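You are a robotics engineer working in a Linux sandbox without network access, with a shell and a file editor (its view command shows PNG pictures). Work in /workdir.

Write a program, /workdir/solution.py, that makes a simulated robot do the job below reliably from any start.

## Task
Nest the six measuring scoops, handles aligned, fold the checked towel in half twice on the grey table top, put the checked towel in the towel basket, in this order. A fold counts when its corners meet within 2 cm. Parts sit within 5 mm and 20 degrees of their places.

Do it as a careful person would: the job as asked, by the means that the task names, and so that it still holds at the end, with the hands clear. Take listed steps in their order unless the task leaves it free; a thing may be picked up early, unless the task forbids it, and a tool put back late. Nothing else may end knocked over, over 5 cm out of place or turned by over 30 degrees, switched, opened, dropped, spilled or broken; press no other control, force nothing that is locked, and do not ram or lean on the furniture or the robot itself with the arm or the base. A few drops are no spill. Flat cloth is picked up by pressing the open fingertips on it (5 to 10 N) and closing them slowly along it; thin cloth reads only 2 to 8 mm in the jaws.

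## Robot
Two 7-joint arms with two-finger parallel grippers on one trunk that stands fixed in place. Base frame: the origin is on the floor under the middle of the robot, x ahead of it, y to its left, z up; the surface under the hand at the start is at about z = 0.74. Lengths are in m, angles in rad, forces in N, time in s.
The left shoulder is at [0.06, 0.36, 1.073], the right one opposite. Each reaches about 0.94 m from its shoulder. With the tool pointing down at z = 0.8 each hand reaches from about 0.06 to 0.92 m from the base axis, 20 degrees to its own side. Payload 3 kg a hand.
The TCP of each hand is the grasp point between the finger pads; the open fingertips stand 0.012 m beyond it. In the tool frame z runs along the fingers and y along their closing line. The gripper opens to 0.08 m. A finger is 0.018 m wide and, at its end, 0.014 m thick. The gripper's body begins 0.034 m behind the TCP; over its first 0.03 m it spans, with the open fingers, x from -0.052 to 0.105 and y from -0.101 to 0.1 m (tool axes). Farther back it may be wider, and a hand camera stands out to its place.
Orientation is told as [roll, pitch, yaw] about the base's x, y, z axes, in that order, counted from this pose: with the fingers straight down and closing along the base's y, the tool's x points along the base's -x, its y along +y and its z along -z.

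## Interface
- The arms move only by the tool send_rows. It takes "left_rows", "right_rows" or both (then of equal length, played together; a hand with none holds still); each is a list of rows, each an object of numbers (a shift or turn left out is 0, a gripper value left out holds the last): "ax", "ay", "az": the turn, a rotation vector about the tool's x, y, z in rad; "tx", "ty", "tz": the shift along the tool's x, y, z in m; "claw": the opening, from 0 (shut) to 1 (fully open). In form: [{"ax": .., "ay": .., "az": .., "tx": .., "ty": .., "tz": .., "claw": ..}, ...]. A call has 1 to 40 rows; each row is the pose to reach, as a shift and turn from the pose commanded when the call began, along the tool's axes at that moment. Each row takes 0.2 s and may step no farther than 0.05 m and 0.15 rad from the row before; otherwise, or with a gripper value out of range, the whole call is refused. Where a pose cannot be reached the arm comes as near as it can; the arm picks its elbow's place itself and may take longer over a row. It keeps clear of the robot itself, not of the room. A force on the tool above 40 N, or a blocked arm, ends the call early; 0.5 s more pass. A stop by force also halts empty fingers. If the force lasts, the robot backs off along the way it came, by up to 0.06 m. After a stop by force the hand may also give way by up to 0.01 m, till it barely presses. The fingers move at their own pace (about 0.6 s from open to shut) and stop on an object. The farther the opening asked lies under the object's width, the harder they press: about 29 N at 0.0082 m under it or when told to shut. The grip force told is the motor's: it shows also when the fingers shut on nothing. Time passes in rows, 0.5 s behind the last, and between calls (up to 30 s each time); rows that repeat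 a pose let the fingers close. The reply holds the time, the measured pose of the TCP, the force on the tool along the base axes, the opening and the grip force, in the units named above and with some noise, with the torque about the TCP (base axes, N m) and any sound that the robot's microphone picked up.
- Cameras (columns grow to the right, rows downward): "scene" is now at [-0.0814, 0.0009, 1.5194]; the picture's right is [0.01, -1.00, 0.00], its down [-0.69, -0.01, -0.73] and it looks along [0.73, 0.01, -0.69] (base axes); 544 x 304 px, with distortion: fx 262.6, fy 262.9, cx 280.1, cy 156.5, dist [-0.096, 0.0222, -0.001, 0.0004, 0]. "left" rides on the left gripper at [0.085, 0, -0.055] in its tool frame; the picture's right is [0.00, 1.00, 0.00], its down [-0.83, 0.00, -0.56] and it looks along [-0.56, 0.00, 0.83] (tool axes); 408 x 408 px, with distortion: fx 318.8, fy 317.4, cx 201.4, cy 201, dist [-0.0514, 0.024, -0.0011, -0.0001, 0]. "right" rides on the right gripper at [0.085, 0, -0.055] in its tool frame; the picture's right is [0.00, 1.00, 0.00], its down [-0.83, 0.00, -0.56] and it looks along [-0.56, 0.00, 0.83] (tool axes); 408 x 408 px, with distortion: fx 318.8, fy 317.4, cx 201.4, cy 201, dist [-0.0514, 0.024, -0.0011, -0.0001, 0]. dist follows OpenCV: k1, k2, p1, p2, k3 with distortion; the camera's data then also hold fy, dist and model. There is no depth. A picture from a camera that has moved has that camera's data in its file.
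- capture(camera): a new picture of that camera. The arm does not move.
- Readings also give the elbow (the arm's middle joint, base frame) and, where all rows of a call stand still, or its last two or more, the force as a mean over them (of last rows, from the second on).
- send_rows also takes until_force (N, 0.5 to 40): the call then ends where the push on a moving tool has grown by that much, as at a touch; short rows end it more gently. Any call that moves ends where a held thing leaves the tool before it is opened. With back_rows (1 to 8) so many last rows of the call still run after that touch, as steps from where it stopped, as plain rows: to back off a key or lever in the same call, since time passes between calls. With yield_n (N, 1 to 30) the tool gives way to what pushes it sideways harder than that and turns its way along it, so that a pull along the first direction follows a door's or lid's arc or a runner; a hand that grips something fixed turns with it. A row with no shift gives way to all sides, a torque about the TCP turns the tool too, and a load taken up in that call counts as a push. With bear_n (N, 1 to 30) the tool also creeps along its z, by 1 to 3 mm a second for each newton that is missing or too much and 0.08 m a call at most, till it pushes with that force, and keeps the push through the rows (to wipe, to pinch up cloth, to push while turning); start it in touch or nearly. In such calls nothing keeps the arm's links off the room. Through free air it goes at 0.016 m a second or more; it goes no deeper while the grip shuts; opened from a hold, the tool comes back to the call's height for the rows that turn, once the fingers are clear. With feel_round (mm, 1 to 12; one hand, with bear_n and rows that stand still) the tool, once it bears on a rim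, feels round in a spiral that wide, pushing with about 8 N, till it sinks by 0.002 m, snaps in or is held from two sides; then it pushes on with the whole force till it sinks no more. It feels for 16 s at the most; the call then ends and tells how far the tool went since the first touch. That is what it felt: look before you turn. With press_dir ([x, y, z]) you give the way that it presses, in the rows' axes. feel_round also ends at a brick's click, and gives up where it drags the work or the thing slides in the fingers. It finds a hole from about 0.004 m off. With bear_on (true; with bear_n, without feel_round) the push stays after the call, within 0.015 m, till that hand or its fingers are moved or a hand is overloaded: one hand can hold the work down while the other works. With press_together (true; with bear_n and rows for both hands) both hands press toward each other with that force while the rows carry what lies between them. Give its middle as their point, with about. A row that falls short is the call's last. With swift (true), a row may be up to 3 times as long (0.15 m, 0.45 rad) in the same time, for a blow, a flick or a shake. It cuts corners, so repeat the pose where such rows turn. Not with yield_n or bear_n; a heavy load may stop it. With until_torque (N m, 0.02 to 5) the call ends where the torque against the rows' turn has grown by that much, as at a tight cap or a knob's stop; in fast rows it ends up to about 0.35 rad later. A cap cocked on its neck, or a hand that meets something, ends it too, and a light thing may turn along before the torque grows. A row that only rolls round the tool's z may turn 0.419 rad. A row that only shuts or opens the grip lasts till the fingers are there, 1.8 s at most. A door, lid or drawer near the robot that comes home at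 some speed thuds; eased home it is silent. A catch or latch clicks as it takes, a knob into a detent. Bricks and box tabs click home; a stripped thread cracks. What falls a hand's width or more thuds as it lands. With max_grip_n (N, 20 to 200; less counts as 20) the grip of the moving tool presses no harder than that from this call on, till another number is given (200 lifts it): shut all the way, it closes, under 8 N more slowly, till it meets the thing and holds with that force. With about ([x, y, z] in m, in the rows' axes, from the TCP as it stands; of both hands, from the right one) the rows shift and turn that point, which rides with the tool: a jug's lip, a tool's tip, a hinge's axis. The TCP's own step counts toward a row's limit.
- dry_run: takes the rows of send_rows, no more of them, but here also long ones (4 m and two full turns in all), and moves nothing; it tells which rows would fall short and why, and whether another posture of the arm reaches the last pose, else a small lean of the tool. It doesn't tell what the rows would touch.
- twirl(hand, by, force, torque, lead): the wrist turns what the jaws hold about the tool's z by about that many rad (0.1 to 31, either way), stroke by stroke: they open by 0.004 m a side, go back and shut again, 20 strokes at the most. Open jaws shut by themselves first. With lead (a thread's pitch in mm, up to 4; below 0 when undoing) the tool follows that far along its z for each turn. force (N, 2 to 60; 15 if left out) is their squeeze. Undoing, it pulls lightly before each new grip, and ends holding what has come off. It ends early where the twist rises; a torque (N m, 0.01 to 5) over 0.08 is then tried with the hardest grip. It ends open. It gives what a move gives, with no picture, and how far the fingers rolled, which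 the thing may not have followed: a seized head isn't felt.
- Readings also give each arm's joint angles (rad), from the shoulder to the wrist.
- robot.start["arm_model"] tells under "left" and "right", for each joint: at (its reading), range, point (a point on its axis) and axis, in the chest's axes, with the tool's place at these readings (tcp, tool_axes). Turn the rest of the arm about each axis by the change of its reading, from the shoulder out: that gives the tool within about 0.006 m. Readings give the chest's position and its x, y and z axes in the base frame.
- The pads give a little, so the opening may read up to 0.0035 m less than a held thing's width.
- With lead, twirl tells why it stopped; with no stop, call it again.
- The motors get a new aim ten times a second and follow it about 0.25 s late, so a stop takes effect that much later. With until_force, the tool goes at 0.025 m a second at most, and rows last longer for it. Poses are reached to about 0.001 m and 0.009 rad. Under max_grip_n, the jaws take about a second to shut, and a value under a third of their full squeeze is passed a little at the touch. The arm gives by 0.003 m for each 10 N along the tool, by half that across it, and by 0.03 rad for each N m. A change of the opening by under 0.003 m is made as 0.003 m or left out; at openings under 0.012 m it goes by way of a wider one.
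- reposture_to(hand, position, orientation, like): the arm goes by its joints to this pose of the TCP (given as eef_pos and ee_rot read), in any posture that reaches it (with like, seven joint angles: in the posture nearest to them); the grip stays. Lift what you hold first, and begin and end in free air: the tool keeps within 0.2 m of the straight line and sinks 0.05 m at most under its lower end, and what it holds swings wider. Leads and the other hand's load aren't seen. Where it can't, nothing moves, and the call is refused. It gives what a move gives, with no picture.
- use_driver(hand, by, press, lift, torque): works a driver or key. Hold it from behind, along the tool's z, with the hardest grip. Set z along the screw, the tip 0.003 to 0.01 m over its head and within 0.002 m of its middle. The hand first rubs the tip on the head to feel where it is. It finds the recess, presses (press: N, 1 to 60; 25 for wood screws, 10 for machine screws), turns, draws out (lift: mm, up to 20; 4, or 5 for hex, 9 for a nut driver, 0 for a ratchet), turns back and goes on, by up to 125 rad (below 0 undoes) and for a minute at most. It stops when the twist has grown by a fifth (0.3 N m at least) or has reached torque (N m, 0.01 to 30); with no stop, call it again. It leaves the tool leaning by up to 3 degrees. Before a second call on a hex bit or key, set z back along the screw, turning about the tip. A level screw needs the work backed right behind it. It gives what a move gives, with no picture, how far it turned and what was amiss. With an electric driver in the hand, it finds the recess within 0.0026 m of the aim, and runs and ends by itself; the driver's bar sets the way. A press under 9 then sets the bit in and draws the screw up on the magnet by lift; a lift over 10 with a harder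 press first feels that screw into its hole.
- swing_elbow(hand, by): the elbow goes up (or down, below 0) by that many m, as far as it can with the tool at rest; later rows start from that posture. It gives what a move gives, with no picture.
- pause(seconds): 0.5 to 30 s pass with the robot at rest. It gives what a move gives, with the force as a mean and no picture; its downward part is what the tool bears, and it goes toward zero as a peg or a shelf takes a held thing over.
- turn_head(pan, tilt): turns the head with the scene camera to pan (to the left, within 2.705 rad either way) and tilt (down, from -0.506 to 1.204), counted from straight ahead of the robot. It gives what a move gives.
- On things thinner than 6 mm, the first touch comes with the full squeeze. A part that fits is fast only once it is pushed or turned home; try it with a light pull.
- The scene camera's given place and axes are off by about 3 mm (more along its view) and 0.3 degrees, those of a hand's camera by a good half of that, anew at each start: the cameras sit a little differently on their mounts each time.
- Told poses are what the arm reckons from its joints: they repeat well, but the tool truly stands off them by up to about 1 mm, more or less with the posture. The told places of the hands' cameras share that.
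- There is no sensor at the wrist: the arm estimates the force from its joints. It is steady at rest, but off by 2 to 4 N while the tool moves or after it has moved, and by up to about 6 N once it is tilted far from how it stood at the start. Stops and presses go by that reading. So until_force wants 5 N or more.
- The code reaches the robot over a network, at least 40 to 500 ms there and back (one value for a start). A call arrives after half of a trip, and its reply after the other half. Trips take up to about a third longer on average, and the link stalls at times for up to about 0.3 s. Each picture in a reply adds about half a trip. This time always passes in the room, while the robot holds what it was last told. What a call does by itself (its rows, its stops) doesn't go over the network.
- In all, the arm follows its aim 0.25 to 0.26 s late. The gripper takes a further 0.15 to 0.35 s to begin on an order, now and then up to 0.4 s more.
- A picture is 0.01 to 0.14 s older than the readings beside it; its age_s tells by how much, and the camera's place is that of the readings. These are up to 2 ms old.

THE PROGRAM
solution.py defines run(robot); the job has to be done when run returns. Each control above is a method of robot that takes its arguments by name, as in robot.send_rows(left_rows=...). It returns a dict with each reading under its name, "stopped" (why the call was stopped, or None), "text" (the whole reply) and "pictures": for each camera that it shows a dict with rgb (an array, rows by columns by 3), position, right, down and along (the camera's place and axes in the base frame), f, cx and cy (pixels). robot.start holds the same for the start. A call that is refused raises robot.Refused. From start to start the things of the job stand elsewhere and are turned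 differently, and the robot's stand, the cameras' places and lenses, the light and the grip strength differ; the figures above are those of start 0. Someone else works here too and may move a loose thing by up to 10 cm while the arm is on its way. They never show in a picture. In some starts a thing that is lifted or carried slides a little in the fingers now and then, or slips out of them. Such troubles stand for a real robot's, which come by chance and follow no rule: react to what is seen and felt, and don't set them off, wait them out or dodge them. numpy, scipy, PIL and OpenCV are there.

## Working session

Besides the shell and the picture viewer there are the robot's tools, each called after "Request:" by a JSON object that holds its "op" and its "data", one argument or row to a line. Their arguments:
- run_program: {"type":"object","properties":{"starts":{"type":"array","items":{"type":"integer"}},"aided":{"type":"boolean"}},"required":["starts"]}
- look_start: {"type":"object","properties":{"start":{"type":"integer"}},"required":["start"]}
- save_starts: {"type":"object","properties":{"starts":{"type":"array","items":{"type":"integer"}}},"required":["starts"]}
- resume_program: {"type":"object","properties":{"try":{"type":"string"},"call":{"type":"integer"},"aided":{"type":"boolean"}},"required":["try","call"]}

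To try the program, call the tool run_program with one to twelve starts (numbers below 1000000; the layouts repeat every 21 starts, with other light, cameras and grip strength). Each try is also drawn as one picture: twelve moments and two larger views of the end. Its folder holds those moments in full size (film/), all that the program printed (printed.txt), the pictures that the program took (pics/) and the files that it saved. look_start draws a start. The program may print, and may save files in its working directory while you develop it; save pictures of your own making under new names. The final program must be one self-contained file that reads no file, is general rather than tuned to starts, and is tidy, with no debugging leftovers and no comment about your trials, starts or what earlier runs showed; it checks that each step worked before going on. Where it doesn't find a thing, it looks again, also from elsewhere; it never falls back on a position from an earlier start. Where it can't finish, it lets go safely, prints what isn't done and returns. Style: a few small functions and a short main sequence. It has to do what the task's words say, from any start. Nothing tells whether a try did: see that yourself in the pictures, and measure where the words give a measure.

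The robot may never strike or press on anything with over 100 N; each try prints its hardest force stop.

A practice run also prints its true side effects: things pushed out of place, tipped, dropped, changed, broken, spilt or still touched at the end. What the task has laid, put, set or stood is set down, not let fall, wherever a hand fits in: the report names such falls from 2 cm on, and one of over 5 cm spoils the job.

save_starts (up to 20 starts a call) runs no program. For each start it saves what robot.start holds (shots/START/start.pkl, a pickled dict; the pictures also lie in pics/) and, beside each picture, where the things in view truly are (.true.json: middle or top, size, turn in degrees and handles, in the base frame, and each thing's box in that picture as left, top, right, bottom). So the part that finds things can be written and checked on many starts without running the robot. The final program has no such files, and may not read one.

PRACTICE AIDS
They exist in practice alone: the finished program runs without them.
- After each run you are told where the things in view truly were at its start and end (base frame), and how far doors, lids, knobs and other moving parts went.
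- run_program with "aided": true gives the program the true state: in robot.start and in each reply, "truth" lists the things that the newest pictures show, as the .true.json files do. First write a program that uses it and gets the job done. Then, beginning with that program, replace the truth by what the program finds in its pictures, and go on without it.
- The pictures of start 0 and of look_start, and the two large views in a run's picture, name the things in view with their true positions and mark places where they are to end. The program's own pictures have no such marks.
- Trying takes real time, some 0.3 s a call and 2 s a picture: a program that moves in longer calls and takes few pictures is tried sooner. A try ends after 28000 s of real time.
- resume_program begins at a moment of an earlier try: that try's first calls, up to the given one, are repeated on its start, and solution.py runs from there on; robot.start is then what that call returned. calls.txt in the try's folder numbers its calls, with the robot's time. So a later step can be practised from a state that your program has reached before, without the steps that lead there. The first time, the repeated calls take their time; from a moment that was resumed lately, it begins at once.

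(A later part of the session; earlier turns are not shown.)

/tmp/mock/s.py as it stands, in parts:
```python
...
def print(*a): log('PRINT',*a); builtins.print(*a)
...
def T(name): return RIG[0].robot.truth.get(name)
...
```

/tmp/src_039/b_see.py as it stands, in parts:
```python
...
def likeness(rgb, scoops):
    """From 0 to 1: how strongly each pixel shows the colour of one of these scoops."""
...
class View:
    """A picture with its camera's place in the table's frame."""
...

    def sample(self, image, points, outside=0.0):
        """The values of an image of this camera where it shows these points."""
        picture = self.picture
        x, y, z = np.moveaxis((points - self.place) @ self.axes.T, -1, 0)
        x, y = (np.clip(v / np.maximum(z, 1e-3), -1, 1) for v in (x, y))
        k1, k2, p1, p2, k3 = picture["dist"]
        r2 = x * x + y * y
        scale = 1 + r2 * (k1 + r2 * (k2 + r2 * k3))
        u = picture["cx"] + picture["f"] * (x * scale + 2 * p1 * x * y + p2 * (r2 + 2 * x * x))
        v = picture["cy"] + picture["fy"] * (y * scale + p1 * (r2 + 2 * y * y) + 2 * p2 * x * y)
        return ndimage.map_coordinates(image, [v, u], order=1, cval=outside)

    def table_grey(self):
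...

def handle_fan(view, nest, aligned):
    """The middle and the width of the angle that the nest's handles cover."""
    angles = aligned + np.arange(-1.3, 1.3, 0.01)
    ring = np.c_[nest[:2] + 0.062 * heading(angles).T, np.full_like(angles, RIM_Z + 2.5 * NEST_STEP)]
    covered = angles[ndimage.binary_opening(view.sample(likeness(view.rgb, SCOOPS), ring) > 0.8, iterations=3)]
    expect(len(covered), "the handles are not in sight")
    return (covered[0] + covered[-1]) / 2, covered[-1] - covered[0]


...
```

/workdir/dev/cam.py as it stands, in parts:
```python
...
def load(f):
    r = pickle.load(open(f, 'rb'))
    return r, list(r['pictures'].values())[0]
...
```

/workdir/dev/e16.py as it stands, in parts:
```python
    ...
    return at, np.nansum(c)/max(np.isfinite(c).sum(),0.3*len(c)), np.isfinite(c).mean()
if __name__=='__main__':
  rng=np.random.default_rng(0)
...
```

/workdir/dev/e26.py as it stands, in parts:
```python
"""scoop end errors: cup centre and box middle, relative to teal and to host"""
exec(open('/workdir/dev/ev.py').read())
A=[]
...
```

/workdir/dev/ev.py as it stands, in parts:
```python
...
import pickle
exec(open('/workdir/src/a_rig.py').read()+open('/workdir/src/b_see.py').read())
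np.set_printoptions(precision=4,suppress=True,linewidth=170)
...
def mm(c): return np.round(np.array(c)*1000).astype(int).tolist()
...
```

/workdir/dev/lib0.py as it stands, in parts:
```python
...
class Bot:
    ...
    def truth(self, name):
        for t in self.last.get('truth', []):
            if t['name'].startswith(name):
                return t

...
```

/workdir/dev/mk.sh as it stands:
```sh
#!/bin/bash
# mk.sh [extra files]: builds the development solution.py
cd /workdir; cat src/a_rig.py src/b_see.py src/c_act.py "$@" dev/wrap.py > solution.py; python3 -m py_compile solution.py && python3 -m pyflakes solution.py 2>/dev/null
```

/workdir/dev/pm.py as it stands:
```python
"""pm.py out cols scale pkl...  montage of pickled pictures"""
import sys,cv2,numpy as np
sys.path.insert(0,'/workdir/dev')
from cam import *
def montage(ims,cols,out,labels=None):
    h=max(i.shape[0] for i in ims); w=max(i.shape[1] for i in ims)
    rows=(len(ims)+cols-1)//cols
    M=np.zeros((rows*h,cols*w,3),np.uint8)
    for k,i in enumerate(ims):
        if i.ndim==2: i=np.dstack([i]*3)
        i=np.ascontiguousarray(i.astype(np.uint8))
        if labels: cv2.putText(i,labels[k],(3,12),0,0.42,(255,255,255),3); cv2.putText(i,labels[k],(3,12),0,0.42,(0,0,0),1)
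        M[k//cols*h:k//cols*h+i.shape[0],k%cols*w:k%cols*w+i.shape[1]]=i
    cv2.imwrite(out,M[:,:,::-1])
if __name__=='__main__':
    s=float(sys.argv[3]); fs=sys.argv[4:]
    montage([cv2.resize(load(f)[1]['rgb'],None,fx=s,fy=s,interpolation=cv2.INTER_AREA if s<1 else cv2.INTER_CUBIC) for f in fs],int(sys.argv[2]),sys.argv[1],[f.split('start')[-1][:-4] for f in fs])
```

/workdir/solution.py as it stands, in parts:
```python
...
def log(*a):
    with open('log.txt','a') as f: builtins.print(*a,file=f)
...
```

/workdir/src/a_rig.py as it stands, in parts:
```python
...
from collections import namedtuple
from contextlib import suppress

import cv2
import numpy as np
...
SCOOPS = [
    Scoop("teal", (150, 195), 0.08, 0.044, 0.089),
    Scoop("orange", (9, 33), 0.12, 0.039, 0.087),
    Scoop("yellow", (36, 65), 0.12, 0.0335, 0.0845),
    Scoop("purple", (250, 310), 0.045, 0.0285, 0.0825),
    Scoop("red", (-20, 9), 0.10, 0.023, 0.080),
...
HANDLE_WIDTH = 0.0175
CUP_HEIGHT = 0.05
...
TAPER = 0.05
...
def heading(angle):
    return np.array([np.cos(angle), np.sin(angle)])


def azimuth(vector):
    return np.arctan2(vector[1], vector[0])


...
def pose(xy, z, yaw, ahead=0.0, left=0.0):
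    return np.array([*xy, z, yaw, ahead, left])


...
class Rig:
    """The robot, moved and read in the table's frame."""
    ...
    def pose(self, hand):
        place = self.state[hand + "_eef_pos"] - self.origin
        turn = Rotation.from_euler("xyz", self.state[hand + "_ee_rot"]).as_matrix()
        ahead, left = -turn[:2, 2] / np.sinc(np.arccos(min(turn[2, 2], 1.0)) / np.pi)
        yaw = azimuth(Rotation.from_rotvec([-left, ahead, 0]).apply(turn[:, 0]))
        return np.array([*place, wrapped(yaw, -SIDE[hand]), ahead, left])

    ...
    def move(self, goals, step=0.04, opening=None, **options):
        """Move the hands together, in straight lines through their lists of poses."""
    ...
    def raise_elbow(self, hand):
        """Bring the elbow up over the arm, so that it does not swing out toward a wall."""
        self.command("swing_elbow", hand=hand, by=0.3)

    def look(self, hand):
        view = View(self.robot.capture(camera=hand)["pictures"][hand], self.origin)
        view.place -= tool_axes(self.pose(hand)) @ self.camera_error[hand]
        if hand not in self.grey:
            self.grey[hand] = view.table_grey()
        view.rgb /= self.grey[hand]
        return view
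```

```bash
cd /workdir; for s in 22 27 44; do echo == $s; d=runs/041_start$s; grep -n -B3 -A12 "STOP" $d/log.txt | cut -c1-200 | head -40; k=$(grep STOP $d/log.txt | head -1 | awk '{print $2}'); awk -v k=$k '$1>=k-4 && $1<=k+4' $d/arm.txt | cut -c1-150; done; ls runs/041_start27
```

```text
== 22
4-calib [0.8255 0.6303 0.0017]
5-    fit 5 find_nest teal [112, 213, 51] 90 q0.85 err [2, 0, -3] 0 tilt 0
6-    fit 6 add_scoop orange [222, 207, 52] 91 q0.84 err [1, 0, -2] 1 tilt 0
7:  STOP 24 nest_scoops>add_scoop>insert stopped in row 5 (left hand): the held thing left the tool; the commanded pose is now the 
8-PRINT Trying to nest the orange scoop: stopped in row 5 (left hand): the held thing left the tool; the commanded pose is now the measured one.
9-    fit 7 find_nest teal [112, 213, 51] 89 q0.82 err [1, 1, -3] -1 tilt 0
10-    fit 7 is_nested orange [117, 223, 31] 90 q0.00 err [-105, 50, -35] 1 tilt 10
11-  NESTED False 1 [(112, -39, 12, -1)]
12-    fit 8 add_scoop orange [223, 170, 58] 95 q0.60 err [1, -3, -8] 6 tilt 10
13-    fit 9 add_scoop orange [223, 171, 58] 95 q0.66 err [1, -2, -8] 6 tilt 10
14-    fit 10 insert teal [112, 214, 50] 90 q0.88 err [2, 1, -4] 0 tilt 0
15-    fit 10 insert orange [113, 213, 127] 87 q0.97 err [2, 1, -3] 3 tilt 1
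16-    fit 11 find_nest teal [112, 213, 48] 83 q0.82 err [2, 0, -6] -7 tilt 0
17-    fit 11 is_nested orange [110, 213, 57] 87 q0.95 err [0, 0, -1] 0 tilt 0
18-  NESTED True 1 [(0, 1, 4, -3)]
19-    fit 12 add_scoop yellow [321, 201, 53] 90 q0.88 err [1, 0, -1] 0 tilt 0
20 32.5 nest_scoops>add_scoop [0.737, 0.17, 0.82] [0.05, 0.0, 0.01] 0.0199 [-0.3, 1.4, 2.6] [0.33, 0.28, 1.23] [0.513, -0.299, 1.039] [-0.0, 0.0, 3.14
21 33.5 nest_scoops>add_scoop>lower [0.736, 0.17, 0.819] [0.05, 0.0, 0.01] 0.0199 [-0.2, 1.3, 2.3] [0.33, 0.28, 1.23] [0.513, -0.299, 1.039] [-0.0, 0.
22 35.3 nest_scoops>add_scoop>lower [0.736, 0.17, 0.79] [0.05, 0.0, 0.01] 0.0199 [-0.9, -0.5, 1.8] [0.34, 0.28, 1.22] [0.513, -0.299, 1.039] [-0.0, 0.
23 36.5 nest_scoops>add_scoop [0.736, 0.171, 0.79] [0.05, 0.0, 0.01] 0.0035 [-0.8, -0.3, 1.6] [0.34, 0.28, 1.22] [0.513, -0.299, 1.039] [-0.0, 0.0, 3.
24 38.0 nest_scoops>add_scoop>insert [0.737, 0.17, 0.854] [0.05, 0.0, 0.01] 0.0 [0.2, 0.0, 0.6] [0.32, 0.28, 1.25] [0.513, -0.299, 1.039] [-0.0, 0.0, 
25 39.2 nest_scoops>add_scoop [0.737, 0.17, 0.854] [0.05, 0.0, 0.01] 0.014 [0.2, 0.1, 0.5] [0.32, 0.28, 1.25] [0.513, -0.299, 1.039] [-0.0, 0.0, 3.14]
26 40.5 nest_scoops>add_scoop [0.737, 0.17, 0.893] [0.05, 0.0, 0.01] 0.014 [0.5, 1.1, 0.8] [0.31, 0.29, 1.27] [0.513, -0.299, 1.039] [-0.0, 0.0, 3.14]
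27 41.7 nest_scoops>add_scoop [0.737, 0.17, 0.894] [0.05, 0.0, 0.01] 0.0199 [0.4, 0.7, 0.9] [0.31, 0.29, 1.27] [0.513, -0.299, 1.039] [-0.0, 0.0, 3.14
28 43.1 nest_scoops>is_nested>find_nest>find_pile [0.627, 0.213, 0.89] [0.0, 0.0, 0.01] 0.0199 [0.9, 0.5, 0.8] [0.24, 0.32, 1.34] [0.513, -0.299, 1.03
== 27
16-    fit 11 is_nested yellow [108, 315, 65] 86 q0.87 err [-3, 2, 3] -0 tilt 0
17-  NESTED True 2 [(0, -1, 4, -1), (1, 0, 8, -4)]
18-    fit 12 add_scoop purple [271, 436, 51] -90 q0.74 err [1, 1, -2] -0 tilt 0
19:  STOP 62 nest_scoops>add_scoop>insert stopped in row 29 (left hand): the held thing left the tool; the commanded pose is now the
20-PRINT Trying to nest the purple scoop: stopped in row 29 (left hand): the held thing left the tool; the commanded pose is now the measured one.
21-    fit 13 find_nest teal [110, 315, 52] 89 q0.76 err [1, 1, -2] -1 tilt 0
22-    fit 13 is_nested purple [110, 315, 65] 90 q0.00 err [-108, -121, -2] 143 tilt 88
23-  NESTED False 3 [(0, -1, 4, -1), (1, 0, 8, -4), (109, 122, 13, -143)]
24-    fit 14 add_scoop purple [219, 432, 48] -65 q0.50 err [1, -3, -19] -12 tilt 88
25-    fit 15 add_scoop purple [214, 437, 46] -63 q0.48 err [-4, 2, -21] -10 tilt 88
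26-    fit 17 add_scoop purple [220, 433, 49] -66 q0.49 err [1, -3, -18] -13 tilt 88
27-    fit 19 add_scoop purple [220, 432, 48] -66 q0.49 err [1, -4, -19] -13 tilt 88
28-PRINT Trying to nest the purple scoop: the purple scoop is nowhere to be seen upright.
29-    fit 21 find_nest teal [111, 314, 50] 84 q0.80 err [2, 1, -4] -6 tilt 0
30-    fit 21 is_nested purple [111, 314, 65] 90 q0.00 err [-107, -121, -2] 143 tilt 88
31-  NESTED False 3 [(0, -1, 4, -1), (1, 0, 8, -4), (109, 122, 13, -143)]
58 83.5 nest_scoops>add_scoop [0.76, 0.436, 0.819] [0.05, -0.0, -1.58] 0.0204 [0.4, -0.3, 0.6] [0.34, 0.42, 1.24] [0.516, -0.3, 1.039] [-0.0, 0.0, 3.1
59 84.6 nest_scoops>add_scoop>lower [0.76, 0.436, 0.818] [0.05, -0.0, -1.58] 0.0204 [-2.0, -1.6, 1.5] [0.34, 0.42, 1.24] [0.516, -0.3, 1.039] [-0.0, 0
60 86.5 nest_scoops>add_scoop>lower [0.76, 0.437, 0.791] [0.05, 0.0, -1.58] 0.0204 [-1.2, -0.9, 0.8] [0.34, 0.42, 1.22] [0.516, -0.3, 1.039] [-0.0, 0.
61 87.9 nest_scoops>add_scoop [0.76, 0.437, 0.791] [0.05, 0.0, -1.58] 0.0034 [-1.1, -0.6, 0.6] [0.34, 0.42, 1.22] [0.516, -0.3, 1.039] [-0.0, 0.0, 3.1
62 94.7 nest_scoops>add_scoop>insert [0.812, 0.436, 0.862] [0.05, 0.0, 1.58] 0.0 [0.3, 0.2, -1.4] [0.37, 0.35, 1.18] [0.516, -0.3, 1.039] [-0.0, 0.0, 
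63 95.9 nest_scoops>add_scoop [0.813, 0.436, 0.862] [0.05, 0.0, 1.58] 0.014 [-0.6, -0.9, -1.0] [0.37, 0.35, 1.18] [0.516, -0.3, 1.039] [-0.0, 0.0, 3.1
64 97.2 nest_scoops>add_scoop [0.812, 0.436, 0.901] [0.05, -0.0, 1.58] 0.014 [0.7, -0.4, -0.7] [0.36, 0.35, 1.2] [0.516, -0.3, 1.039] [-0.0, 0.0, 3.14
65 98.5 nest_scoops>add_scoop [0.812, 0.436, 0.902] [0.05, -0.0, 1.58] 0.0199 [0.5, -0.4, -0.5] [0.36, 0.35, 1.2] [0.516, -0.3, 1.039] [-0.0, 0.0, 3.1
66 100.8 nest_scoops>is_nested>find_nest>find_pile [0.627, 0.314, 0.89] [0.0, 0.0, 1.58] 0.0199 [0.7, -0.1, -1.0] [0.23, 0.3, 1.34] [0.516, -0.3, 1.03
== 44
22-    fit 14 is_nested purple [113, 212, 67] 90 q0.94 err [0, 0, 2] -0 tilt 0
23-  NESTED True 3 [(1, 1, 4, 0), (0, 0, 8, 0), (0, -1, 11, 0)]
24-    fit 15 add_scoop red [164, 341, 56] -91 q0.81 err [0, 0, 3] -1 tilt 0
25:  STOP 82 nest_scoops>add_scoop>insert>find_pile stopped in row 5 (left hand): the held thing left the tool; the commanded pose is now the 
26-PRINT Trying to nest the red scoop: stopped in row 5 (left hand): the held thing left the tool; the commanded pose is now the measured one.
27-    fit 16 find_nest teal [113, 213, 55] 67 q0.74 err [0, 0, 1] -23 tilt 0
28-    fit 16 is_nested red [118, 237, 63] 83 q0.63 err [0, 7, -52] 15 tilt 0
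29-  NESTED False 4 [(1, 1, 4, 0), (0, 1, 8, 0), (0, -1, 11, 0), (5, 17, 61, -22)]
30-    fit 17 add_scoop red [115, 138, 58] 73 q0.15 err [-2, -92, -57] 5 tilt 0
31-PRINT Trying to nest the red scoop: the red scoop is nowhere to be seen upright.
32-    fit 24 find_nest teal [113, 213, 56] 35 q0.76 err [0, 0, 2] -55 tilt 0
33-    fit 24 is_nested red [124, 237, 59] 92 q0.59 err [6, 7, -56] 24 tilt 0
34-  NESTED False 4 [(1, 1, 4, 0), (0, 1, 8, 0), (0, -1, 11, 0), (5, 17, 61, -22)]
35-PRINT Trying to nest the red scoop: the red scoop is nowhere to be seen upright.
36-    fit 31 find_nest teal [113, 213, 55] 36 q0.77 err [0, 0, 1] -54 tilt 0
37-    fit 31 is_nested red [119, 232, 71] 88 q0.56 err [2, 2, -44] 20 tilt 0
78 128.2 nest_scoops>add_scoop>lower [0.656, 0.341, 0.818] [0.05, -0.0, -1.58] 0.0198 [0.3, 0.1, 1.4] [0.29, 0.39, 1.3] [0.512, -0.3, 1.041] [0.0, 0.0
79 130.2 nest_scoops>add_scoop>lower [0.656, 0.341, 0.79] [0.05, -0.0, -1.59] 0.0198 [0.3, -1.3, 1.0] [0.3, 0.39, 1.29] [0.512, -0.3, 1.041] [0.0, 0.0
80 132.5 nest_scoops>add_scoop [0.656, 0.341, 0.79] [0.05, -0.0, -1.59] 0.0042 [0.2, -1.3, 1.0] [0.3, 0.39, 1.29] [0.512, -0.3, 1.041] [0.0, 0.0, 3.14
81 139.2 nest_scoops>add_scoop>insert [0.699, 0.341, 0.865] [0.06, -0.0, 1.56] 0.004 [1.3, -0.7, 1.7] [0.3, 0.32, 1.29] [0.512, -0.3, 1.041] [0.0, 0.0
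82 141.1 nest_scoops>add_scoop>insert>find_pile [0.647, 0.211, 0.866] [0.05, -0.0, 1.57] 0.0 [0.4, -0.9, 3.9] [0.26, 0.28, 1.32] [0.512, -0.301, 1.041
83 142.3 nest_scoops>add_scoop [0.647, 0.212, 0.866] [0.05, -0.0, 1.57] 0.014 [-0.3, -0.7, 1.8] [0.26, 0.28, 1.32] [0.512, -0.3, 1.041] [0.0, 0.0, 3.1
84 143.7 nest_scoops>add_scoop [0.646, 0.211, 0.906] [0.05, -0.0, 1.57] 0.014 [0.7, 0.2, 1.4] [0.25, 0.29, 1.33] [0.512, -0.3, 1.041] [0.0, 0.0, 3.14]
85 145.1 nest_scoops>add_scoop [0.646, 0.211, 0.906] [0.05, -0.0, 1.57] 0.02 [0.6, 0.1, 1.7] [0.25, 0.29, 1.33] [0.512, -0.3, 1.041] [0.0, 0.0, 3.14] 
86 146.1 nest_scoops>is_nested>find_nest>find_pile [0.625, 0.213, 0.89] [-0.0, 0.0, 1.57] 0.02 [1.3, 0.0, 1.4] [0.24, 0.29, 1.34] [0.512, -0.3, 1.041]
arm.txt
calls.txt
film
film.png
log.txt
pics
printed.txt
solution.py
v01_r_survey.pkl
v02_l_find_pile.pkl
v03_l_find_pile.pkl
v04_l_find_pile.pkl
v05_l_find_pile.pkl
v06_l_find_pile.pkl
v07_l_find_pile.pkl
v08_l_find_pile.pkl
v09_l_find_pile.pkl
v10_l_find_pile.pkl
v11_l_find_pile.pkl
v12_l_find_pile.pkl
v13_l_find_pile.pkl
v14_l_find_pile.pkl
v15_l_find_pile.pkl
v16_l_find_pile.pkl
v17_l_find_pile.pkl
v18_l_find_pile.pkl
v19_l_find_pile.pkl
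v20_l_find_pile.pkl
v21_l_find_pile.pkl
v22_l_find_pile.pkl
v23_l_find_pile.pkl
v24_l_find_pile.pkl
v25_l_find_pile.pkl
v26_l_find_pile.pkl
v27_l_find_pile.pkl
v28_l_find_pile.pkl
v29_l_find_pile.pkl
v30_l_find_pile.pkl
v31_l_find_pile.pkl
v32_l_find_pile.pkl
v33_l_find_pile.pkl
```

View /workdir/runs/041_start27/film.png

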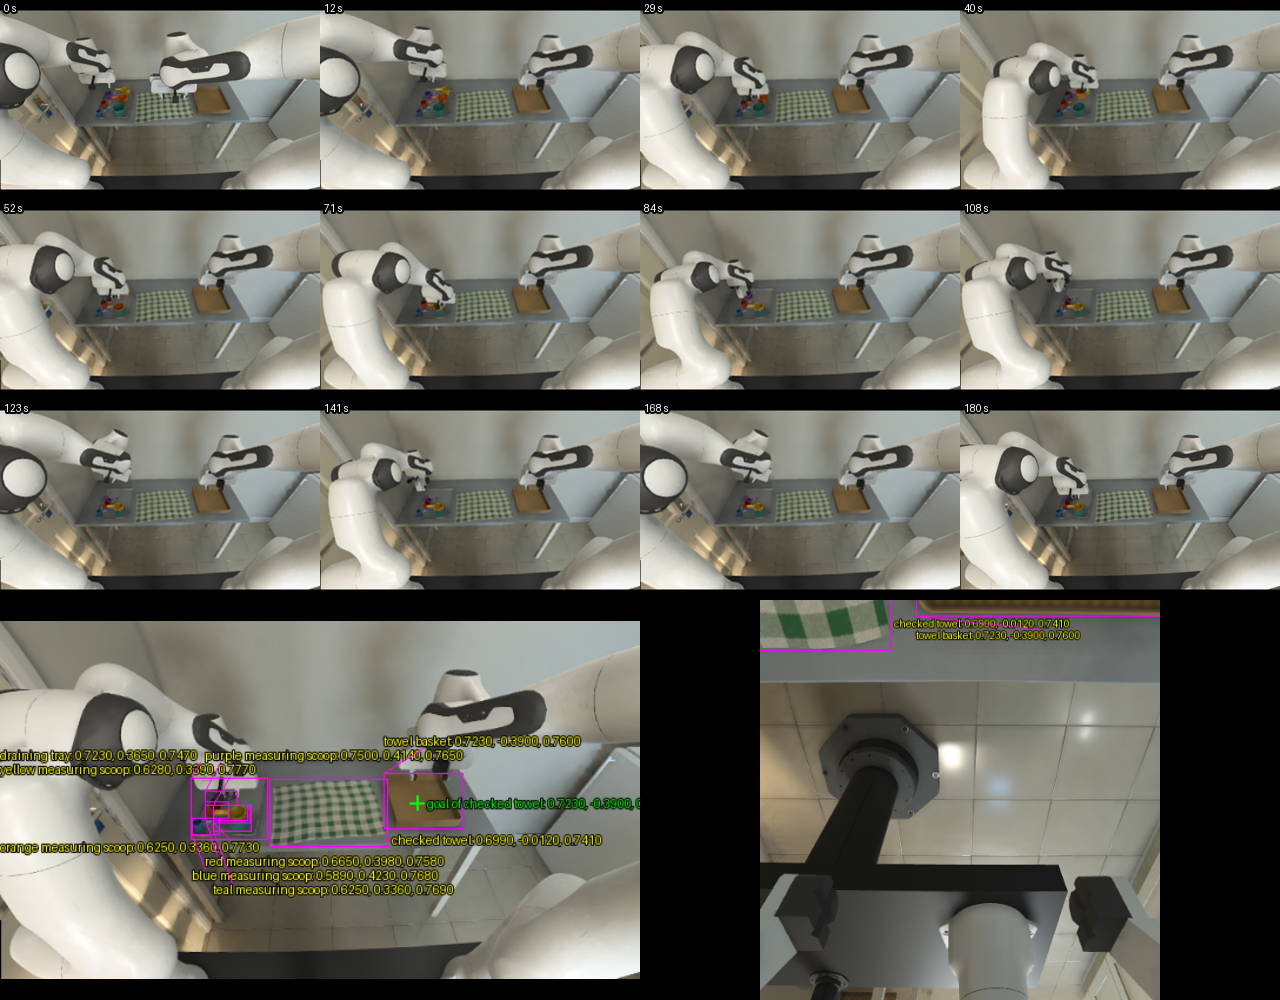

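```bash
cd /workdir; python3 dev/pm.py /tmp/m1.png 3 1.0 runs/041_start27/v14*.pkl runs/041_start27/v16*.pkl runs/041_start27/v13*.pkl runs/041_start44/v16*.pkl runs/041_start44/v18*.pkl runs/041_start22/v08*.pkl; python3 - <<'E'
import pickle,glob
for f in ['runs/041_start27/v16*','runs/041_start44/v16*','runs/041_start22/v08*']:
    r=pickle.load(open(glob.glob('/workdir/'+f)[0],'rb'))
    for t in r['truth']:
        if 'scoop' in t['name'] or 'tray' in t['name']: print({k:v for k,v in t.items() if k not in('box',)})
    print()
E
```

```text
{'name': 'orange measuring scoop', 'centre': [0.625, 0.336, 0.773], 'size': [0.126, 0.078, 0.05], 'yaw': 89.0, 'tilt': 0, 'foot_top_z': [0.748, 0.798]}
{'name': 'yellow measuring scoop', 'centre': [0.628, 0.339, 0.777], 'size': [0.118, 0.067, 0.05], 'yaw': 86.0, 'tilt': 0, 'foot_top_z': [0.752, 0.802]}
{'name': 'purple measuring scoop', 'centre': [0.75, 0.414, 0.765], 'size': [0.111, 0.057, 0.049], 'yaw': -53.0, 'tilt': 88, 'foot_top_z': [0.723, 0.807]}
{'name': 'red measuring scoop', 'centre': [0.665, 0.398, 0.758], 'size': [0.103, 0.046, 0.049], 'yaw': -91.0, 'tilt': 37, 'foot_top_z': [0.708, 0.809]}
{'name': 'blue measuring scoop', 'centre': [0.589, 0.423, 0.768], 'size': [0.096, 0.036, 0.049], 'yaw': -90.0, 'tilt': 0, 'foot_top_z': [0.744, 0.793]}
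{'name': 'teal measuring scoop', 'centre': [0.625, 0.336, 0.769], 'size': [0.133, 0.088, 0.05], 'yaw': 90.0, 'tilt': 0, 'foot_top_z': [0.744, 0.794]}
{'name': 'draining tray', 'centre': [0.723, 0.365, 0.747], 'size': [0.24, 0.33, 0.014], 'yaw': -90.0, 'tilt': 0, 'foot_top_z': [0.74, 0.754]}

{'name': 'orange measuring scoop', 'centre': [0.626, 0.237, 0.773], 'size': [0.126, 0.078, 0.05], 'yaw': 90.0, 'tilt': 0, 'foot_top_z': [0.748, 0.798]}
{'name': 'yellow measuring scoop', 'centre': [0.625, 0.239, 0.777], 'size': [0.118, 0.067, 0.05], 'yaw': 90.0, 'tilt': 0, 'foot_top_z': [0.752, 0.802]}
{'name': 'purple measuring scoop', 'centre': [0.625, 0.239, 0.781], 'size': [0.111, 0.057, 0.049], 'yaw': 90.0, 'tilt': 0, 'foot_top_z': [0.756, 0.805]}
{'name': 'red measuring scoop', 'centre': [0.641, 0.256, 0.83], 'size': [0.103, 0.046, 0.049], 'yaw': 68.0, 'tilt': 0, 'foot_top_z': [0.805, 0.855]}
{'name': 'blue measuring scoop', 'centre': [0.589, 0.323, 0.768], 'size': [0.096, 0.036, 0.049], 'yaw': -90.0, 'tilt': 0, 'foot_top_z': [0.744, 0.793]}
{'name': 'teal measuring scoop', 'centre': [0.625, 0.235, 0.769], 'size': [0.133, 0.088, 0.05], 'yaw': 90.0, 'tilt': 0, 'foot_top_z': [0.744, 0.794]}
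{'name': 'draining tray', 'centre': [0.723, 0.265, 0.747], 'size': [0.24, 0.33, 0.014], 'yaw': -90.0, 'tilt': 0, 'foot_top_z': [0.74, 0.754]}

{'name': 'orange measuring scoop', 'centre': [0.737, 0.197, 0.77], 'size': [0.126, 0.078, 0.05], 'yaw': 89.0, 'tilt': 10, 'foot_top_z': [0.735, 0.806]}
{'name': 'yellow measuring scoop', 'centre': [0.835, 0.226, 0.769], 'size': [0.118, 0.067, 0.05], 'yaw': 90.0, 'tilt': 0, 'foot_top_z': [0.744, 0.794]}
{'name': 'purple measuring scoop', 'centre': [0.785, 0.308, 0.769], 'size': [0.111, 0.057, 0.049], 'yaw': -90.0, 'tilt': 0, 'foot_top_z': [0.744, 0.793]}
{'name': 'red measuring scoop', 'centre': [0.677, 0.312, 0.769], 'size': [0.103, 0.046, 0.049], 'yaw': -90.0, 'tilt': 0, 'foot_top_z': [0.744, 0.793]}
{'name': 'blue measuring scoop', 'centre': [0.589, 0.323, 0.768], 'size': [0.096, 0.036, 0.049], 'yaw': -90.0, 'tilt': 0, 'foot_top_z': [0.744, 0.793]}
{'name': 'draining tray', 'centre': [0.723, 0.265, 0.747], 'size': [0.24, 0.33, 0.014], 'yaw': -90.0, 'tilt': 0, 'foot_top_z': [0.74, 0.754]}
{'name': 'teal measuring scoop', 'centre': [0.625, 0.235, 0.769], 'size': [0.133, 0.088, 0.05], 'yaw': 90.0, 'tilt': 0, 'foot_top_z': [0.744, 0.794]}
```

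View /tmp/m1.png

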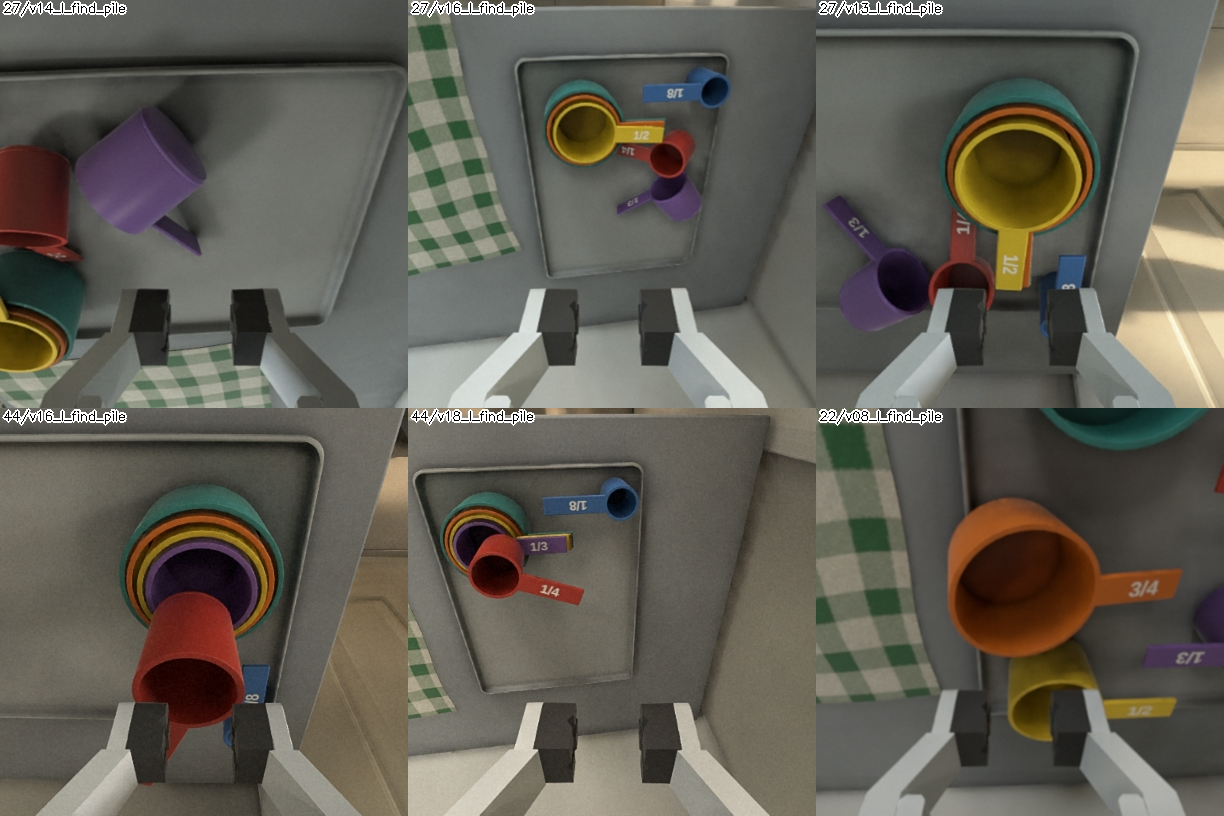

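```bash
cd /workdir; for r in $(ls runs | cut -c1-3 | sort -u); do n=$(ls -d runs/${r}_* | wc -l); g=$(cat runs/${r}_*/calls.txt 2>/dev/null | grep -c "max_grip_n"); s=$(grep -l "left the tool" runs/${r}_*/log.txt runs/${r}_*/printed.txt runs/${r}_*/calls.txt 2>/dev/null | cut -d/ -f2 | sort -u | tr '\n' ' '); echo $r n=$n grips=$g $s; done; head -30 runs/041_start27/calls.txt; grep -h "left the tool" runs/0[0-3]*/log.txt | cut -c1-150 | head -40
```

```text
002 n=1 grips=0
004 n=1 grips=0
005 n=1 grips=0
006 n=1 grips=0
007 n=1 grips=0 007_start0
008 n=1 grips=0
009 n=1 grips=0
010 n=1 grips=0
011 n=1 grips=0
012 n=1 grips=0
013 n=2 grips=0 013_start0
014 n=8 grips=0
015 n=1 grips=0
016 n=6 grips=0
017 n=4 grips=0
018 n=1 grips=0
019 n=1 grips=0
020 n=4 grips=0
021 n=4 grips=0
022 n=4 grips=0
023 n=4 grips=0
024 n=8 grips=0
025 n=4 grips=0 025_start24
026 n=4 grips=0 026_start41
027 n=12 grips=0
028 n=12 grips=0
029 n=12 grips=0 029_start44 029_start47 029_start52
030 n=6 grips=0
031 n=12 grips=0
032 n=12 grips=0
033 n=12 grips=0
034 n=12 grips=0
035 n=12 grips=0
036 n=12 grips=0
037 n=1 grips=0
038 n=12 grips=0
039 n=12 grips=0
040 n=1 grips=0
041 n=12 grips=0 041_start22 041_start27 041_start44
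1 1.2 s send_rows
2 7.1 s send_rows
3 7.3 s capture
4 9.4 s send_rows
5 10.9 s send_rows
6 12.2 s send_rows
7 12.3 s capture
8 16.3 s send_rows
9 17.4 s swing_elbow
10 17.6 s capture
11 23.5 s send_rows
12 24.5 s swing_elbow
13 24.6 s capture
14 28.2 s send_rows
15 29.2 s swing_elbow
16 29.4 s capture
17 31.2 s send_rows
18 32.2 s swing_elbow
19 32.4 s capture
20 34.0 s send_rows
21 35.1 s send_rows
22 37.0 s send_rows
23 38.6 s send_rows
24 40.3 s send_rows
25 41.8 s send_rows
26 42.7 s swing_elbow
27 42.9 s capture
28 44.3 s send_rows
29 46.8 s send_rows
30 48.0 s send_rows
STOP send_rows stopped in row 4 (left hand): the held thing left the tool; the commanded pose is now the measured one
  STOP 42 nest_scoops>add>add_scoop>lower_into stopped in row 11 (left hand): the held thing left the tool; the commanded pose is now the
PRINT setback: stopped in row 11 (left hand): the held thing left the tool; the commanded pose is now the measured one
  STOP 28 nest_scoops>add>add_scoop>lower_into stopped in row 4 (left hand): the held thing left the tool; the commanded pose is now the 
PRINT setback: stopped in row 4 (left hand): the held thing left the tool; the commanded pose is now the measured one
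  STOP 38 nest_scoops>add>add_scoop>lower_into stopped in row 4 (left hand): the held thing left the tool; the commanded pose is now the 
PRINT setback: stopped in row 4 (left hand): the held thing left the tool; the commanded pose is now the measured one
  STOP 56 nest_scoops>add>add_scoop>lower_into stopped in row 5 (left hand): the held thing left the tool; the commanded pose is now the 
PRINT setback: stopped in row 5 (left hand): the held thing left the tool; the commanded pose is now the measured one
```

```bash
cd /workdir; cat > dev/e27.py <<'E'
"""held scoop: true height and tilt against the expected"""
import glob,re,sys,numpy as np
lev=dict(orange=1,yellow=2,purple=3,red=4,blue=5)
for run in sys.argv[1:]:
  n=0;out=[]
  for d in sorted(glob.glob('/workdir/runs/%s_*'%run)):
    try: L=open(d+'/log.txt').read().splitlines()
    except: continue
    for l in L:
        m=re.match(r'\s+fit \d+ (?:insert|lower_into|held\w*) (\w+) (\[.*?\]) (-?\d+) q(\S+) err (\[.*?\]) (-?\d+) tilt (\d+)',l)
        if m and m.group(1) in lev:
            z=eval(m.group(2))[2]-eval(m.group(5))[2]-(53.5+3.7*lev[m.group(1)]+60); n+=1
            if abs(z)>2.5 or int(m.group(7))>1: out.append('%s:%s dz%.0f t%s'%(d.split('start')[1],m.group(1),z,m.group(7)))
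  print(run,n,out)
E
python3 dev/e27.py 030 031 032 033 034 035 036 038 039 041; for r in 025_start24 029_start44 031_start* ; do :; done; for r in 027 028 029 030 031 032 033 034 035; do d=$(ls -d runs/${r}_* | head -1); echo $r $(ls -d runs/${r}_* | sed 's/.*start//' | tr '\n' ' ') pinch=$(grep -c "def pinch" $d/solution.py) scoops=$(grep -c NESTED $d/log.txt); done
```

```text
030 0 []
031 61 ['57:orange dz3 t0', '57:purple dz-5 t1', '59:red dz-0 t2', '62:purple dz-1 t2', '62:red dz-7 t0', '66:blue dz1 t3', '67:purple dz-6 t1']
032 60 ['62:red dz-3 t1', '62:blue dz-5 t0', '64:orange dz3 t1', '67:red dz-3 t1', '67:blue dz0 t2', '69:red dz-5 t1', '71:blue dz0 t2', '74:blue dz0 t3']
033 0 []
034 0 []
035 0 []
036 60 ['4:red dz-3 t1', '6:orange dz-4 t1', '7:red dz-4 t1', '8:purple dz-8 t1']
038 50 ['14:purple dz-6 t1', '14:red dz-4 t1', '15:red dz-3 t1', '6:yellow dz-3 t1', '6:purple dz-7 t1']
039 60 ['20:purple dz-6 t1', '23:purple dz-6 t1', '32:orange dz3 t1', '41:blue dz-1 t3', '47:purple dz-3 t1', '47:red dz-3 t0', '49:purple dz-4 t3']
041 55 ['21:red dz-3 t1', '21:blue dz1 t2', '22:orange dz13 t1', '25:red dz-5 t0', '33:red dz-10 t1', '36:purple dz-6 t1', '39:red dz1 t3']
027 0 1 10 11 2 3 4 5 6 7 8 9 pinch=0 scoops=0
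028 0 1 10 11 2 3 4 5 6 7 8 9 pinch=0 scoops=0
029 44 45 46 47 48 49 50 51 52 53 54 55 pinch=0 scoops=0
030 24 41 44 47 49 52 pinch=1 scoops=0
031 56 57 58 59 60 61 62 63 64 65 66 67 pinch=1 scoops=5
032 62 64 65 67 68 69 70 71 72 73 74 75 pinch=1 scoops=6
033 0 1 10 11 2 3 4 5 6 7 8 9 pinch=1 scoops=0
034 1 11 12 13 14 15 3 4 5 6 7 8 pinch=1 scoops=0
035 0 1 10 11 12 16 17 2 20 4 6 7 pinch=1 scoops=0
```

```bash
cd /workdir; python3 - <<'E'
p='src/b_see.py'; s=open(p).read()
s=s.replace('''    def sample(self, image, points, outside=0.0):
        """The values of an image of this camera where it shows these points."""
        picture = self.picture
''','''    def pixels(self, points):
        """The columns and the rows at which the picture shows these points."""
        picture = self.picture
''')
s=s.replace('''        return ndimage.map_coordinates(image, [v, u], order=1, cval=outside)
''','''        return u, v

    def sample(self, image, points, outside=0.0):
        return ndimage.map_coordinates(image, self.pixels(points)[::-1], order=1, cval=outside)
''')
s=s.replace('''def handle_fan(''','''def fallen_pose(views, scoop, near):
    """The cup's middle and the axes of a scoop that may lie any way up: those that best cover its colour."""
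    top, sides = CUP_HEIGHT / 2, (-HANDLE_WIDTH / 2, HANDLE_WIDTH / 2)
    cup = [(*(scoop.radius + TAPER * (z - top)) * heading(angle), z)
           for angle in np.arange(20) * np.pi / 10 for z in (-top, top)]
    handle = list(product((scoop.radius, scoop.handle_end), sides, (top - 0.003, top)))
    gains = [np.float32(likeness(view.rgb, [scoop]) + likeness(view.rgb, SCOOPS) - 1)[::2, ::2].copy()
             for view in views]

    def axes(at):
        return Rotation.from_euler("ZYZ", at[3:]).as_matrix()

    def misfit(at):
        points, total = np.vstack([cup, handle]) @ axes(at).T + at[:3], 0.0
        for view, gain in zip(views, gains):
            cover = np.zeros_like(gain)
            for part in np.split(np.int32(np.column_stack(view.pixels(points)) * 8), [len(cup)]):
                cv2.fillConvexPoly(cover, cv2.convexHull(part), 1, shift=4)
            total -= np.vdot(cover, gain)
        return total

    bounds = [*zip(near[:2] - 0.06, near[:2] + 0.06), (0.015, 0.11), (-4, 4), (0, np.pi), (-4, 4)]
    at = optimize.differential_evolution(misfit, bounds, maxiter=120, tol=0.003, polish=False).x
    return at[:3], axes(at)


def handle_fan(''')
open(p,'w').write(s)
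p='src/a_rig.py'; s=open(p).read()
s=s.replace('from contextlib import suppress\n','from contextlib import suppress\nfrom itertools import product\n')
open(p,'w').write(s)
E
cat > dev/e28.py <<'E'
exec(open('/workdir/dev/ev.py').read())
def ldv(f):
    r=pickle.load(open(glob.glob(f)[0],'rb')); p=list(r['pictures'].values())[0]
    v=View(p,O); v.rgb/=r['grey']['left']
    return v,{t['name'].split()[0]:t for t in r.get('truth',[])}
def rep(s,c,R,t):
    mid=c+R[:,0]*(s.handle_end-s.radius)/2
    return 'err %s tilt %.0f/%s yaw %.0f/%s dir %.0f'%(mm(mid-(np.array(t['centre'])-O)),np.degrees(np.arccos(R[2,2])),t['tilt'],np.degrees(azimuth(R[:,0])),t['yaw'],np.degrees(azimuth(R[:,2])))
if __name__=='__main__':
  for d,ks,si in (('041_start27',(13,14,16),3),('041_start27',(13,14,16),4),('041_start44',(16,18,20),4),('041_start22',(7,8,9),1)):
    L=[ldv('/workdir/runs/%s/v%02d*'%(d,k)) for k in ks]; s=SCOOPS[si]; T={}
    for v,t in L: T.update(t)
    for i in range(3):
        t0=time.time(); c,R=fallen_pose([v for v,_ in L],s,np.array(T[s.name]['centre'])-O+[0.01,-0.01,0])
        print(d,s.name,rep(s,c,R,T[s.name]),'%.1fs'%(time.time()-t0))
E
python3 dev/e28.py
```

```text
041_start27 purple err [1, 1, 0] tilt 82/88 yaw -53/-53.0 dir -141 1.6s
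041_start27 purple err [1, 1, -1] tilt 85/88 yaw -53/-53.0 dir -141 2.0s
041_start27 purple err [-8, -3, 11] tilt 170/88 yaw -73/-53.0 dir -87 2.7s
041_start27 red err [1, 1, 0] tilt 39/37 yaw -92/-91.0 dir -91 2.0s
041_start27 red err [25, 12, 14] tilt 103/37 yaw -10/-91.0 dir 76 1.6s
041_start27 red err [6, 1, -2] tilt 136/37 yaw -83/-91.0 dir 84 1.6s
041_start44 red err [0, -1, 1] tilt 1/0 yaw 68/68.0 dir 24 3.6s
041_start44 red err [0, -1, 0] tilt 1/0 yaw 68/68.0 dir 41 2.0s
041_start44 red err [0, -1, 1] tilt 1/0 yaw 68/68.0 dir 65 1.9s
041_start22 orange err [1, 1, -2] tilt 11/10 yaw 88/89.0 dir 93 2.3s
041_start22 orange err [1, 1, -2] tilt 11/10 yaw 88/89.0 dir 92 2.1s
041_start22 orange err [5, 1, 5] tilt 171/10 yaw 74/89.0 dir -33 1.6s
```

```bash
cd /workdir; cat dev/xc.py; cat > dev/x7.py <<'E'

def run(robot):
    rig = Rig(robot); rig.origin[0] = 0.5125
    y0 = robot.truth['teal']['centre'][1] - 0.0225
    rig.move({"right": [pose((0.0, -0.3), 0.3, np.pi)]})
    def go(tag, *poses):
        try: rig.move({"left": list(poses)}); ok = 'ok'
        except Trouble as e: ok = 'FAIL ' + str(e)[:60]
        s = rig.state
        log(tag, ok, np.round(rig.pose('left'), 2), 'elbow dy %.2f z %.2f' % (s['left_elbow'][1] - y0 + 0.3225, s['left_elbow'][2]), np.round(s['left_joint angles'], 2))
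        return ok == 'ok'
    for xy in ((0.1, y0 + 0.14), (0.33, y0 + 0.14), (0.3, y0)):
        go('home', pose(xy, 0.15, 0)); rig.raise_elbow('left')
        for yaw in (-1.5, -2.5, -2.9, -3.3, -3.7):
            if not go('  yaw %.1f' % yaw, pose(xy, 0.13, yaw)): break
        go('home', pose(xy, 0.15, 0)); rig.raise_elbow('left')
        for yaw in (1.5, 2.1):
            if not go('  yaw %.1f' % yaw, pose(xy, 0.13, yaw)): break
        go('home', pose(xy, 0.15, 0)); rig.raise_elbow('left')
    for yaw, xy in ((np.pi/2, (0.2, y0 - 0.35)), (-np.pi/2, (0.2, y0 - 0.2)), (-2.3, (0.2, y0 - 0.25))):
        go('over', pose(xy, 0.15, yaw)); rig.raise_elbow('left')
        go('  lean', pose(xy, 0.15, yaw, *(-1.1 * heading(yaw))), pose(xy, 0.045, yaw, *(-1.1 * heading(yaw))))
        go('  back', pose(xy, 0.15, yaw, *(-1.1 * heading(yaw))), pose(xy, 0.15, yaw), pose(xy, 0.15, 0)); rig.raise_elbow('left')
E
python3 - <<'E'
import pickle,glob,json
for s in range(21):
    r=json.load(open(glob.glob('/workdir/shots/%d/pics/*scene.true.json'%s)[0]))
    r=r if isinstance(r,list) else r.get('things',r)
    print(s,[t['centre'][1] for t in r if 'tray' in t['name']],end='; ')
E
dev/mk.sh dev/x7.py
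```

```text
import os, re
def start_no():
    m = re.search(r'start(\d+)', os.getcwd())
    return int(m.group(1)) if m else 0

def peek(rig, tag, hand='right'):
    rig.look(hand)
    c = tcorn()
    tip = [rig.pose(h)[:3] + tool_axes(rig.pose(h)) @ [0, 0, FINGERTIP] for h in HANDS]
    if c is not None:
        log('   ', tag, rig.robot.n, 'tips', mm(tip), 'rel', mm(c[:2] - tip), 'err', mm(c[0] - c[3]), mm(c[1] - c[2]), 'far', mm(c[[3, 2], :2]), 'top', T('checked')['top_z'])

def prelude(rig):
    find_table(rig)
    rig.move({"left": [pose((0.04, 0.33), 0.3, 0.0)]})
    rig.look('left')
    return towel_lane(rig)

def coda(rig):
    try:
        rig.robot.turn_head(pan=-2.0, tilt=-0.5)
    except Exception as e:
        pass
0 [0.315]; 1 [0.265]; 2 [0.265]; 3 [0.315]; 4 [0.265]; 5 [0.315]; 6 [0.365]; 7 [0.415]; 8 [0.415]; 9 [0.365]; 10 [0.265]; 11 [0.265]; 12 [0.265]; 13 [0.315]; 14 [0.315]; 15 [0.315]; 16 [0.315]; 17 [0.415]; 18 [0.315]; 19 [0.315]; 20 [0.415]; 
```

Request:
{"op": "run_program", "data": {
  "starts": [1,7],
  "aided": true
}}

```text
start 1: the program ran to its end; ended at 145 s after 55 calls; force stops 0; side effects: none; picture: runs/042_start1/film.png
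truly, at the start (base frame, m): orange measuring scoop middle [0.735, 0.231, 0.769], turned 90.0 degrees; yellow measuring scoop middle [0.835, 0.226, 0.769], turned 90.0 degrees; purple measuring scoop middle [0.785, 0.308, 0.769], turned -90.0 degrees; red measuring scoop middle [0.677, 0.312, 0.769], turned -90.0 degrees; blue measuring scoop middle [0.589, 0.323, 0.768], turned -90.0 degrees; checked towel middle [0.723, -0.104, 0.741], its own corners [[0.556, 0.112, 0.741], [0.567, -0.311, 0.741], [0.883, -0.314, 0.741], [0.872, 0.11, 0.742]], 100% lying open; grey table top top [0.78, -0.11, 0.74], turned -90.0 degrees; towel basket top [0.723, -0.49, 0.744], turned -90.0 degrees; teal measuring scoop middle [0.625, 0.235, 0.769], turned 90.0 degrees; door lever middle [0.389, 0.572, 1.021], turned to -0.0 degrees (shut 0.0, open 40.0); draining tray middle [0.723, 0.265, 0.747], turned -90.0 degrees
truly, at the end (base frame, m): orange measuring scoop middle [0.735, 0.231, 0.769], turned 90.0 degrees; yellow measuring scoop middle [0.835, 0.226, 0.769], turned 90.0 degrees; purple measuring scoop middle [0.785, 0.308, 0.769], turned -90.0 degrees; red measuring scoop middle [0.677, 0.312, 0.769], turned -90.0 degrees; blue measuring scoop middle [0.589, 0.323, 0.768], turned -90.0 degrees; checked towel middle [0.723, -0.104, 0.741], its own corners [[0.556, 0.112, 0.741], [0.567, -0.311, 0.741], [0.883, -0.314, 0.741], [0.872, 0.11, 0.742]], 100% lying open; grey table top top [0.78, -0.11, 0.74], turned -90.0 degrees; towel basket top [0.723, -0.49, 0.744], turned -90.0 degrees; teal measuring scoop middle [0.625, 0.235, 0.769], turned 90.0 degrees; draining tray middle [0.723, 0.265, 0.747], turned -90.0 degrees; towel basket middle [0.723, -0.49, 0.76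], turned -90.0 degrees
truly, parts that move: door lever turns from 0 (shut) to 40 (open) degrees: -0 at the start, -0 to -0 on the way, -0 at the end

start 7: the program ran to its end; ended at 141 s after 55 calls; force stops 0; side effects: none; picture: runs/042_start7/film.png
truly, at the start (base frame, m): orange measuring scoop middle [0.735, 0.381, 0.769], turned 90.0 degrees; yellow measuring scoop middle [0.835, 0.377, 0.769], turned 90.0 degrees; purple measuring scoop middle [0.785, 0.458, 0.769], turned -90.0 degrees; red measuring scoop middle [0.677, 0.462, 0.769], turned -90.0 degrees; blue measuring scoop middle [0.589, 0.473, 0.768], turned -90.0 degrees; checked towel middle [0.706, 0.058, 0.741], its own corners [[0.524, 0.261, 0.741], [0.566, -0.16, 0.741], [0.881, -0.139, 0.741], [0.839, 0.282, 0.742]], 100% lying open; grey table top top [0.78, 0.04, 0.74], turned -90.0 degrees; towel basket top [0.723, -0.34, 0.744], turned -90.0 degrees; teal measuring scoop middle [0.625, 0.386, 0.769], turned 90.0 degrees; towel basket middle [0.723, -0.34, 0.76], turned -90.0 degrees; door lever middle [0.389, 0.722, 1.021], turned to -0.0 degrees (shut 0.0, open 40.0); draining tray middle [0.723, 0.415, 0.747], turned -90.0 degrees
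truly, at the end (base frame, m): orange measuring scoop middle [0.735, 0.381, 0.769], turned 90.0 degrees; yellow measuring scoop middle [0.835, 0.377, 0.769], turned 90.0 degrees; purple measuring scoop middle [0.785, 0.458, 0.769], turned -90.0 degrees; red measuring scoop middle [0.677, 0.462, 0.769], turned -90.0 degrees; blue measuring scoop middle [0.589, 0.473, 0.768], turned -90.0 degrees; checked towel middle [0.706, 0.058, 0.741], its own corners [[0.524, 0.261, 0.741], [0.566, -0.16, 0.741], [0.881, -0.139, 0.741], [0.839, 0.282, 0.742]], 100% lying open; grey table top top [0.78, 0.04, 0.74], turned -90.0 degrees; towel basket top [0.723, -0.34, 0.744], turned -90.0 degrees; teal measuring scoop middle [0.625, 0.386, 0.769], turned 90.0 degrees; draining tray middle [0.723, 0.415, 0.747], turned -90.0 degrees; towel basket middle [0.723, -0.34, 0.76], turned -90.0 degrees
truly, parts that move: door lever turns from 0 (shut) to 40 (open) degrees: -0 at the start, -0 to -0 on the way, -0 at the end
```

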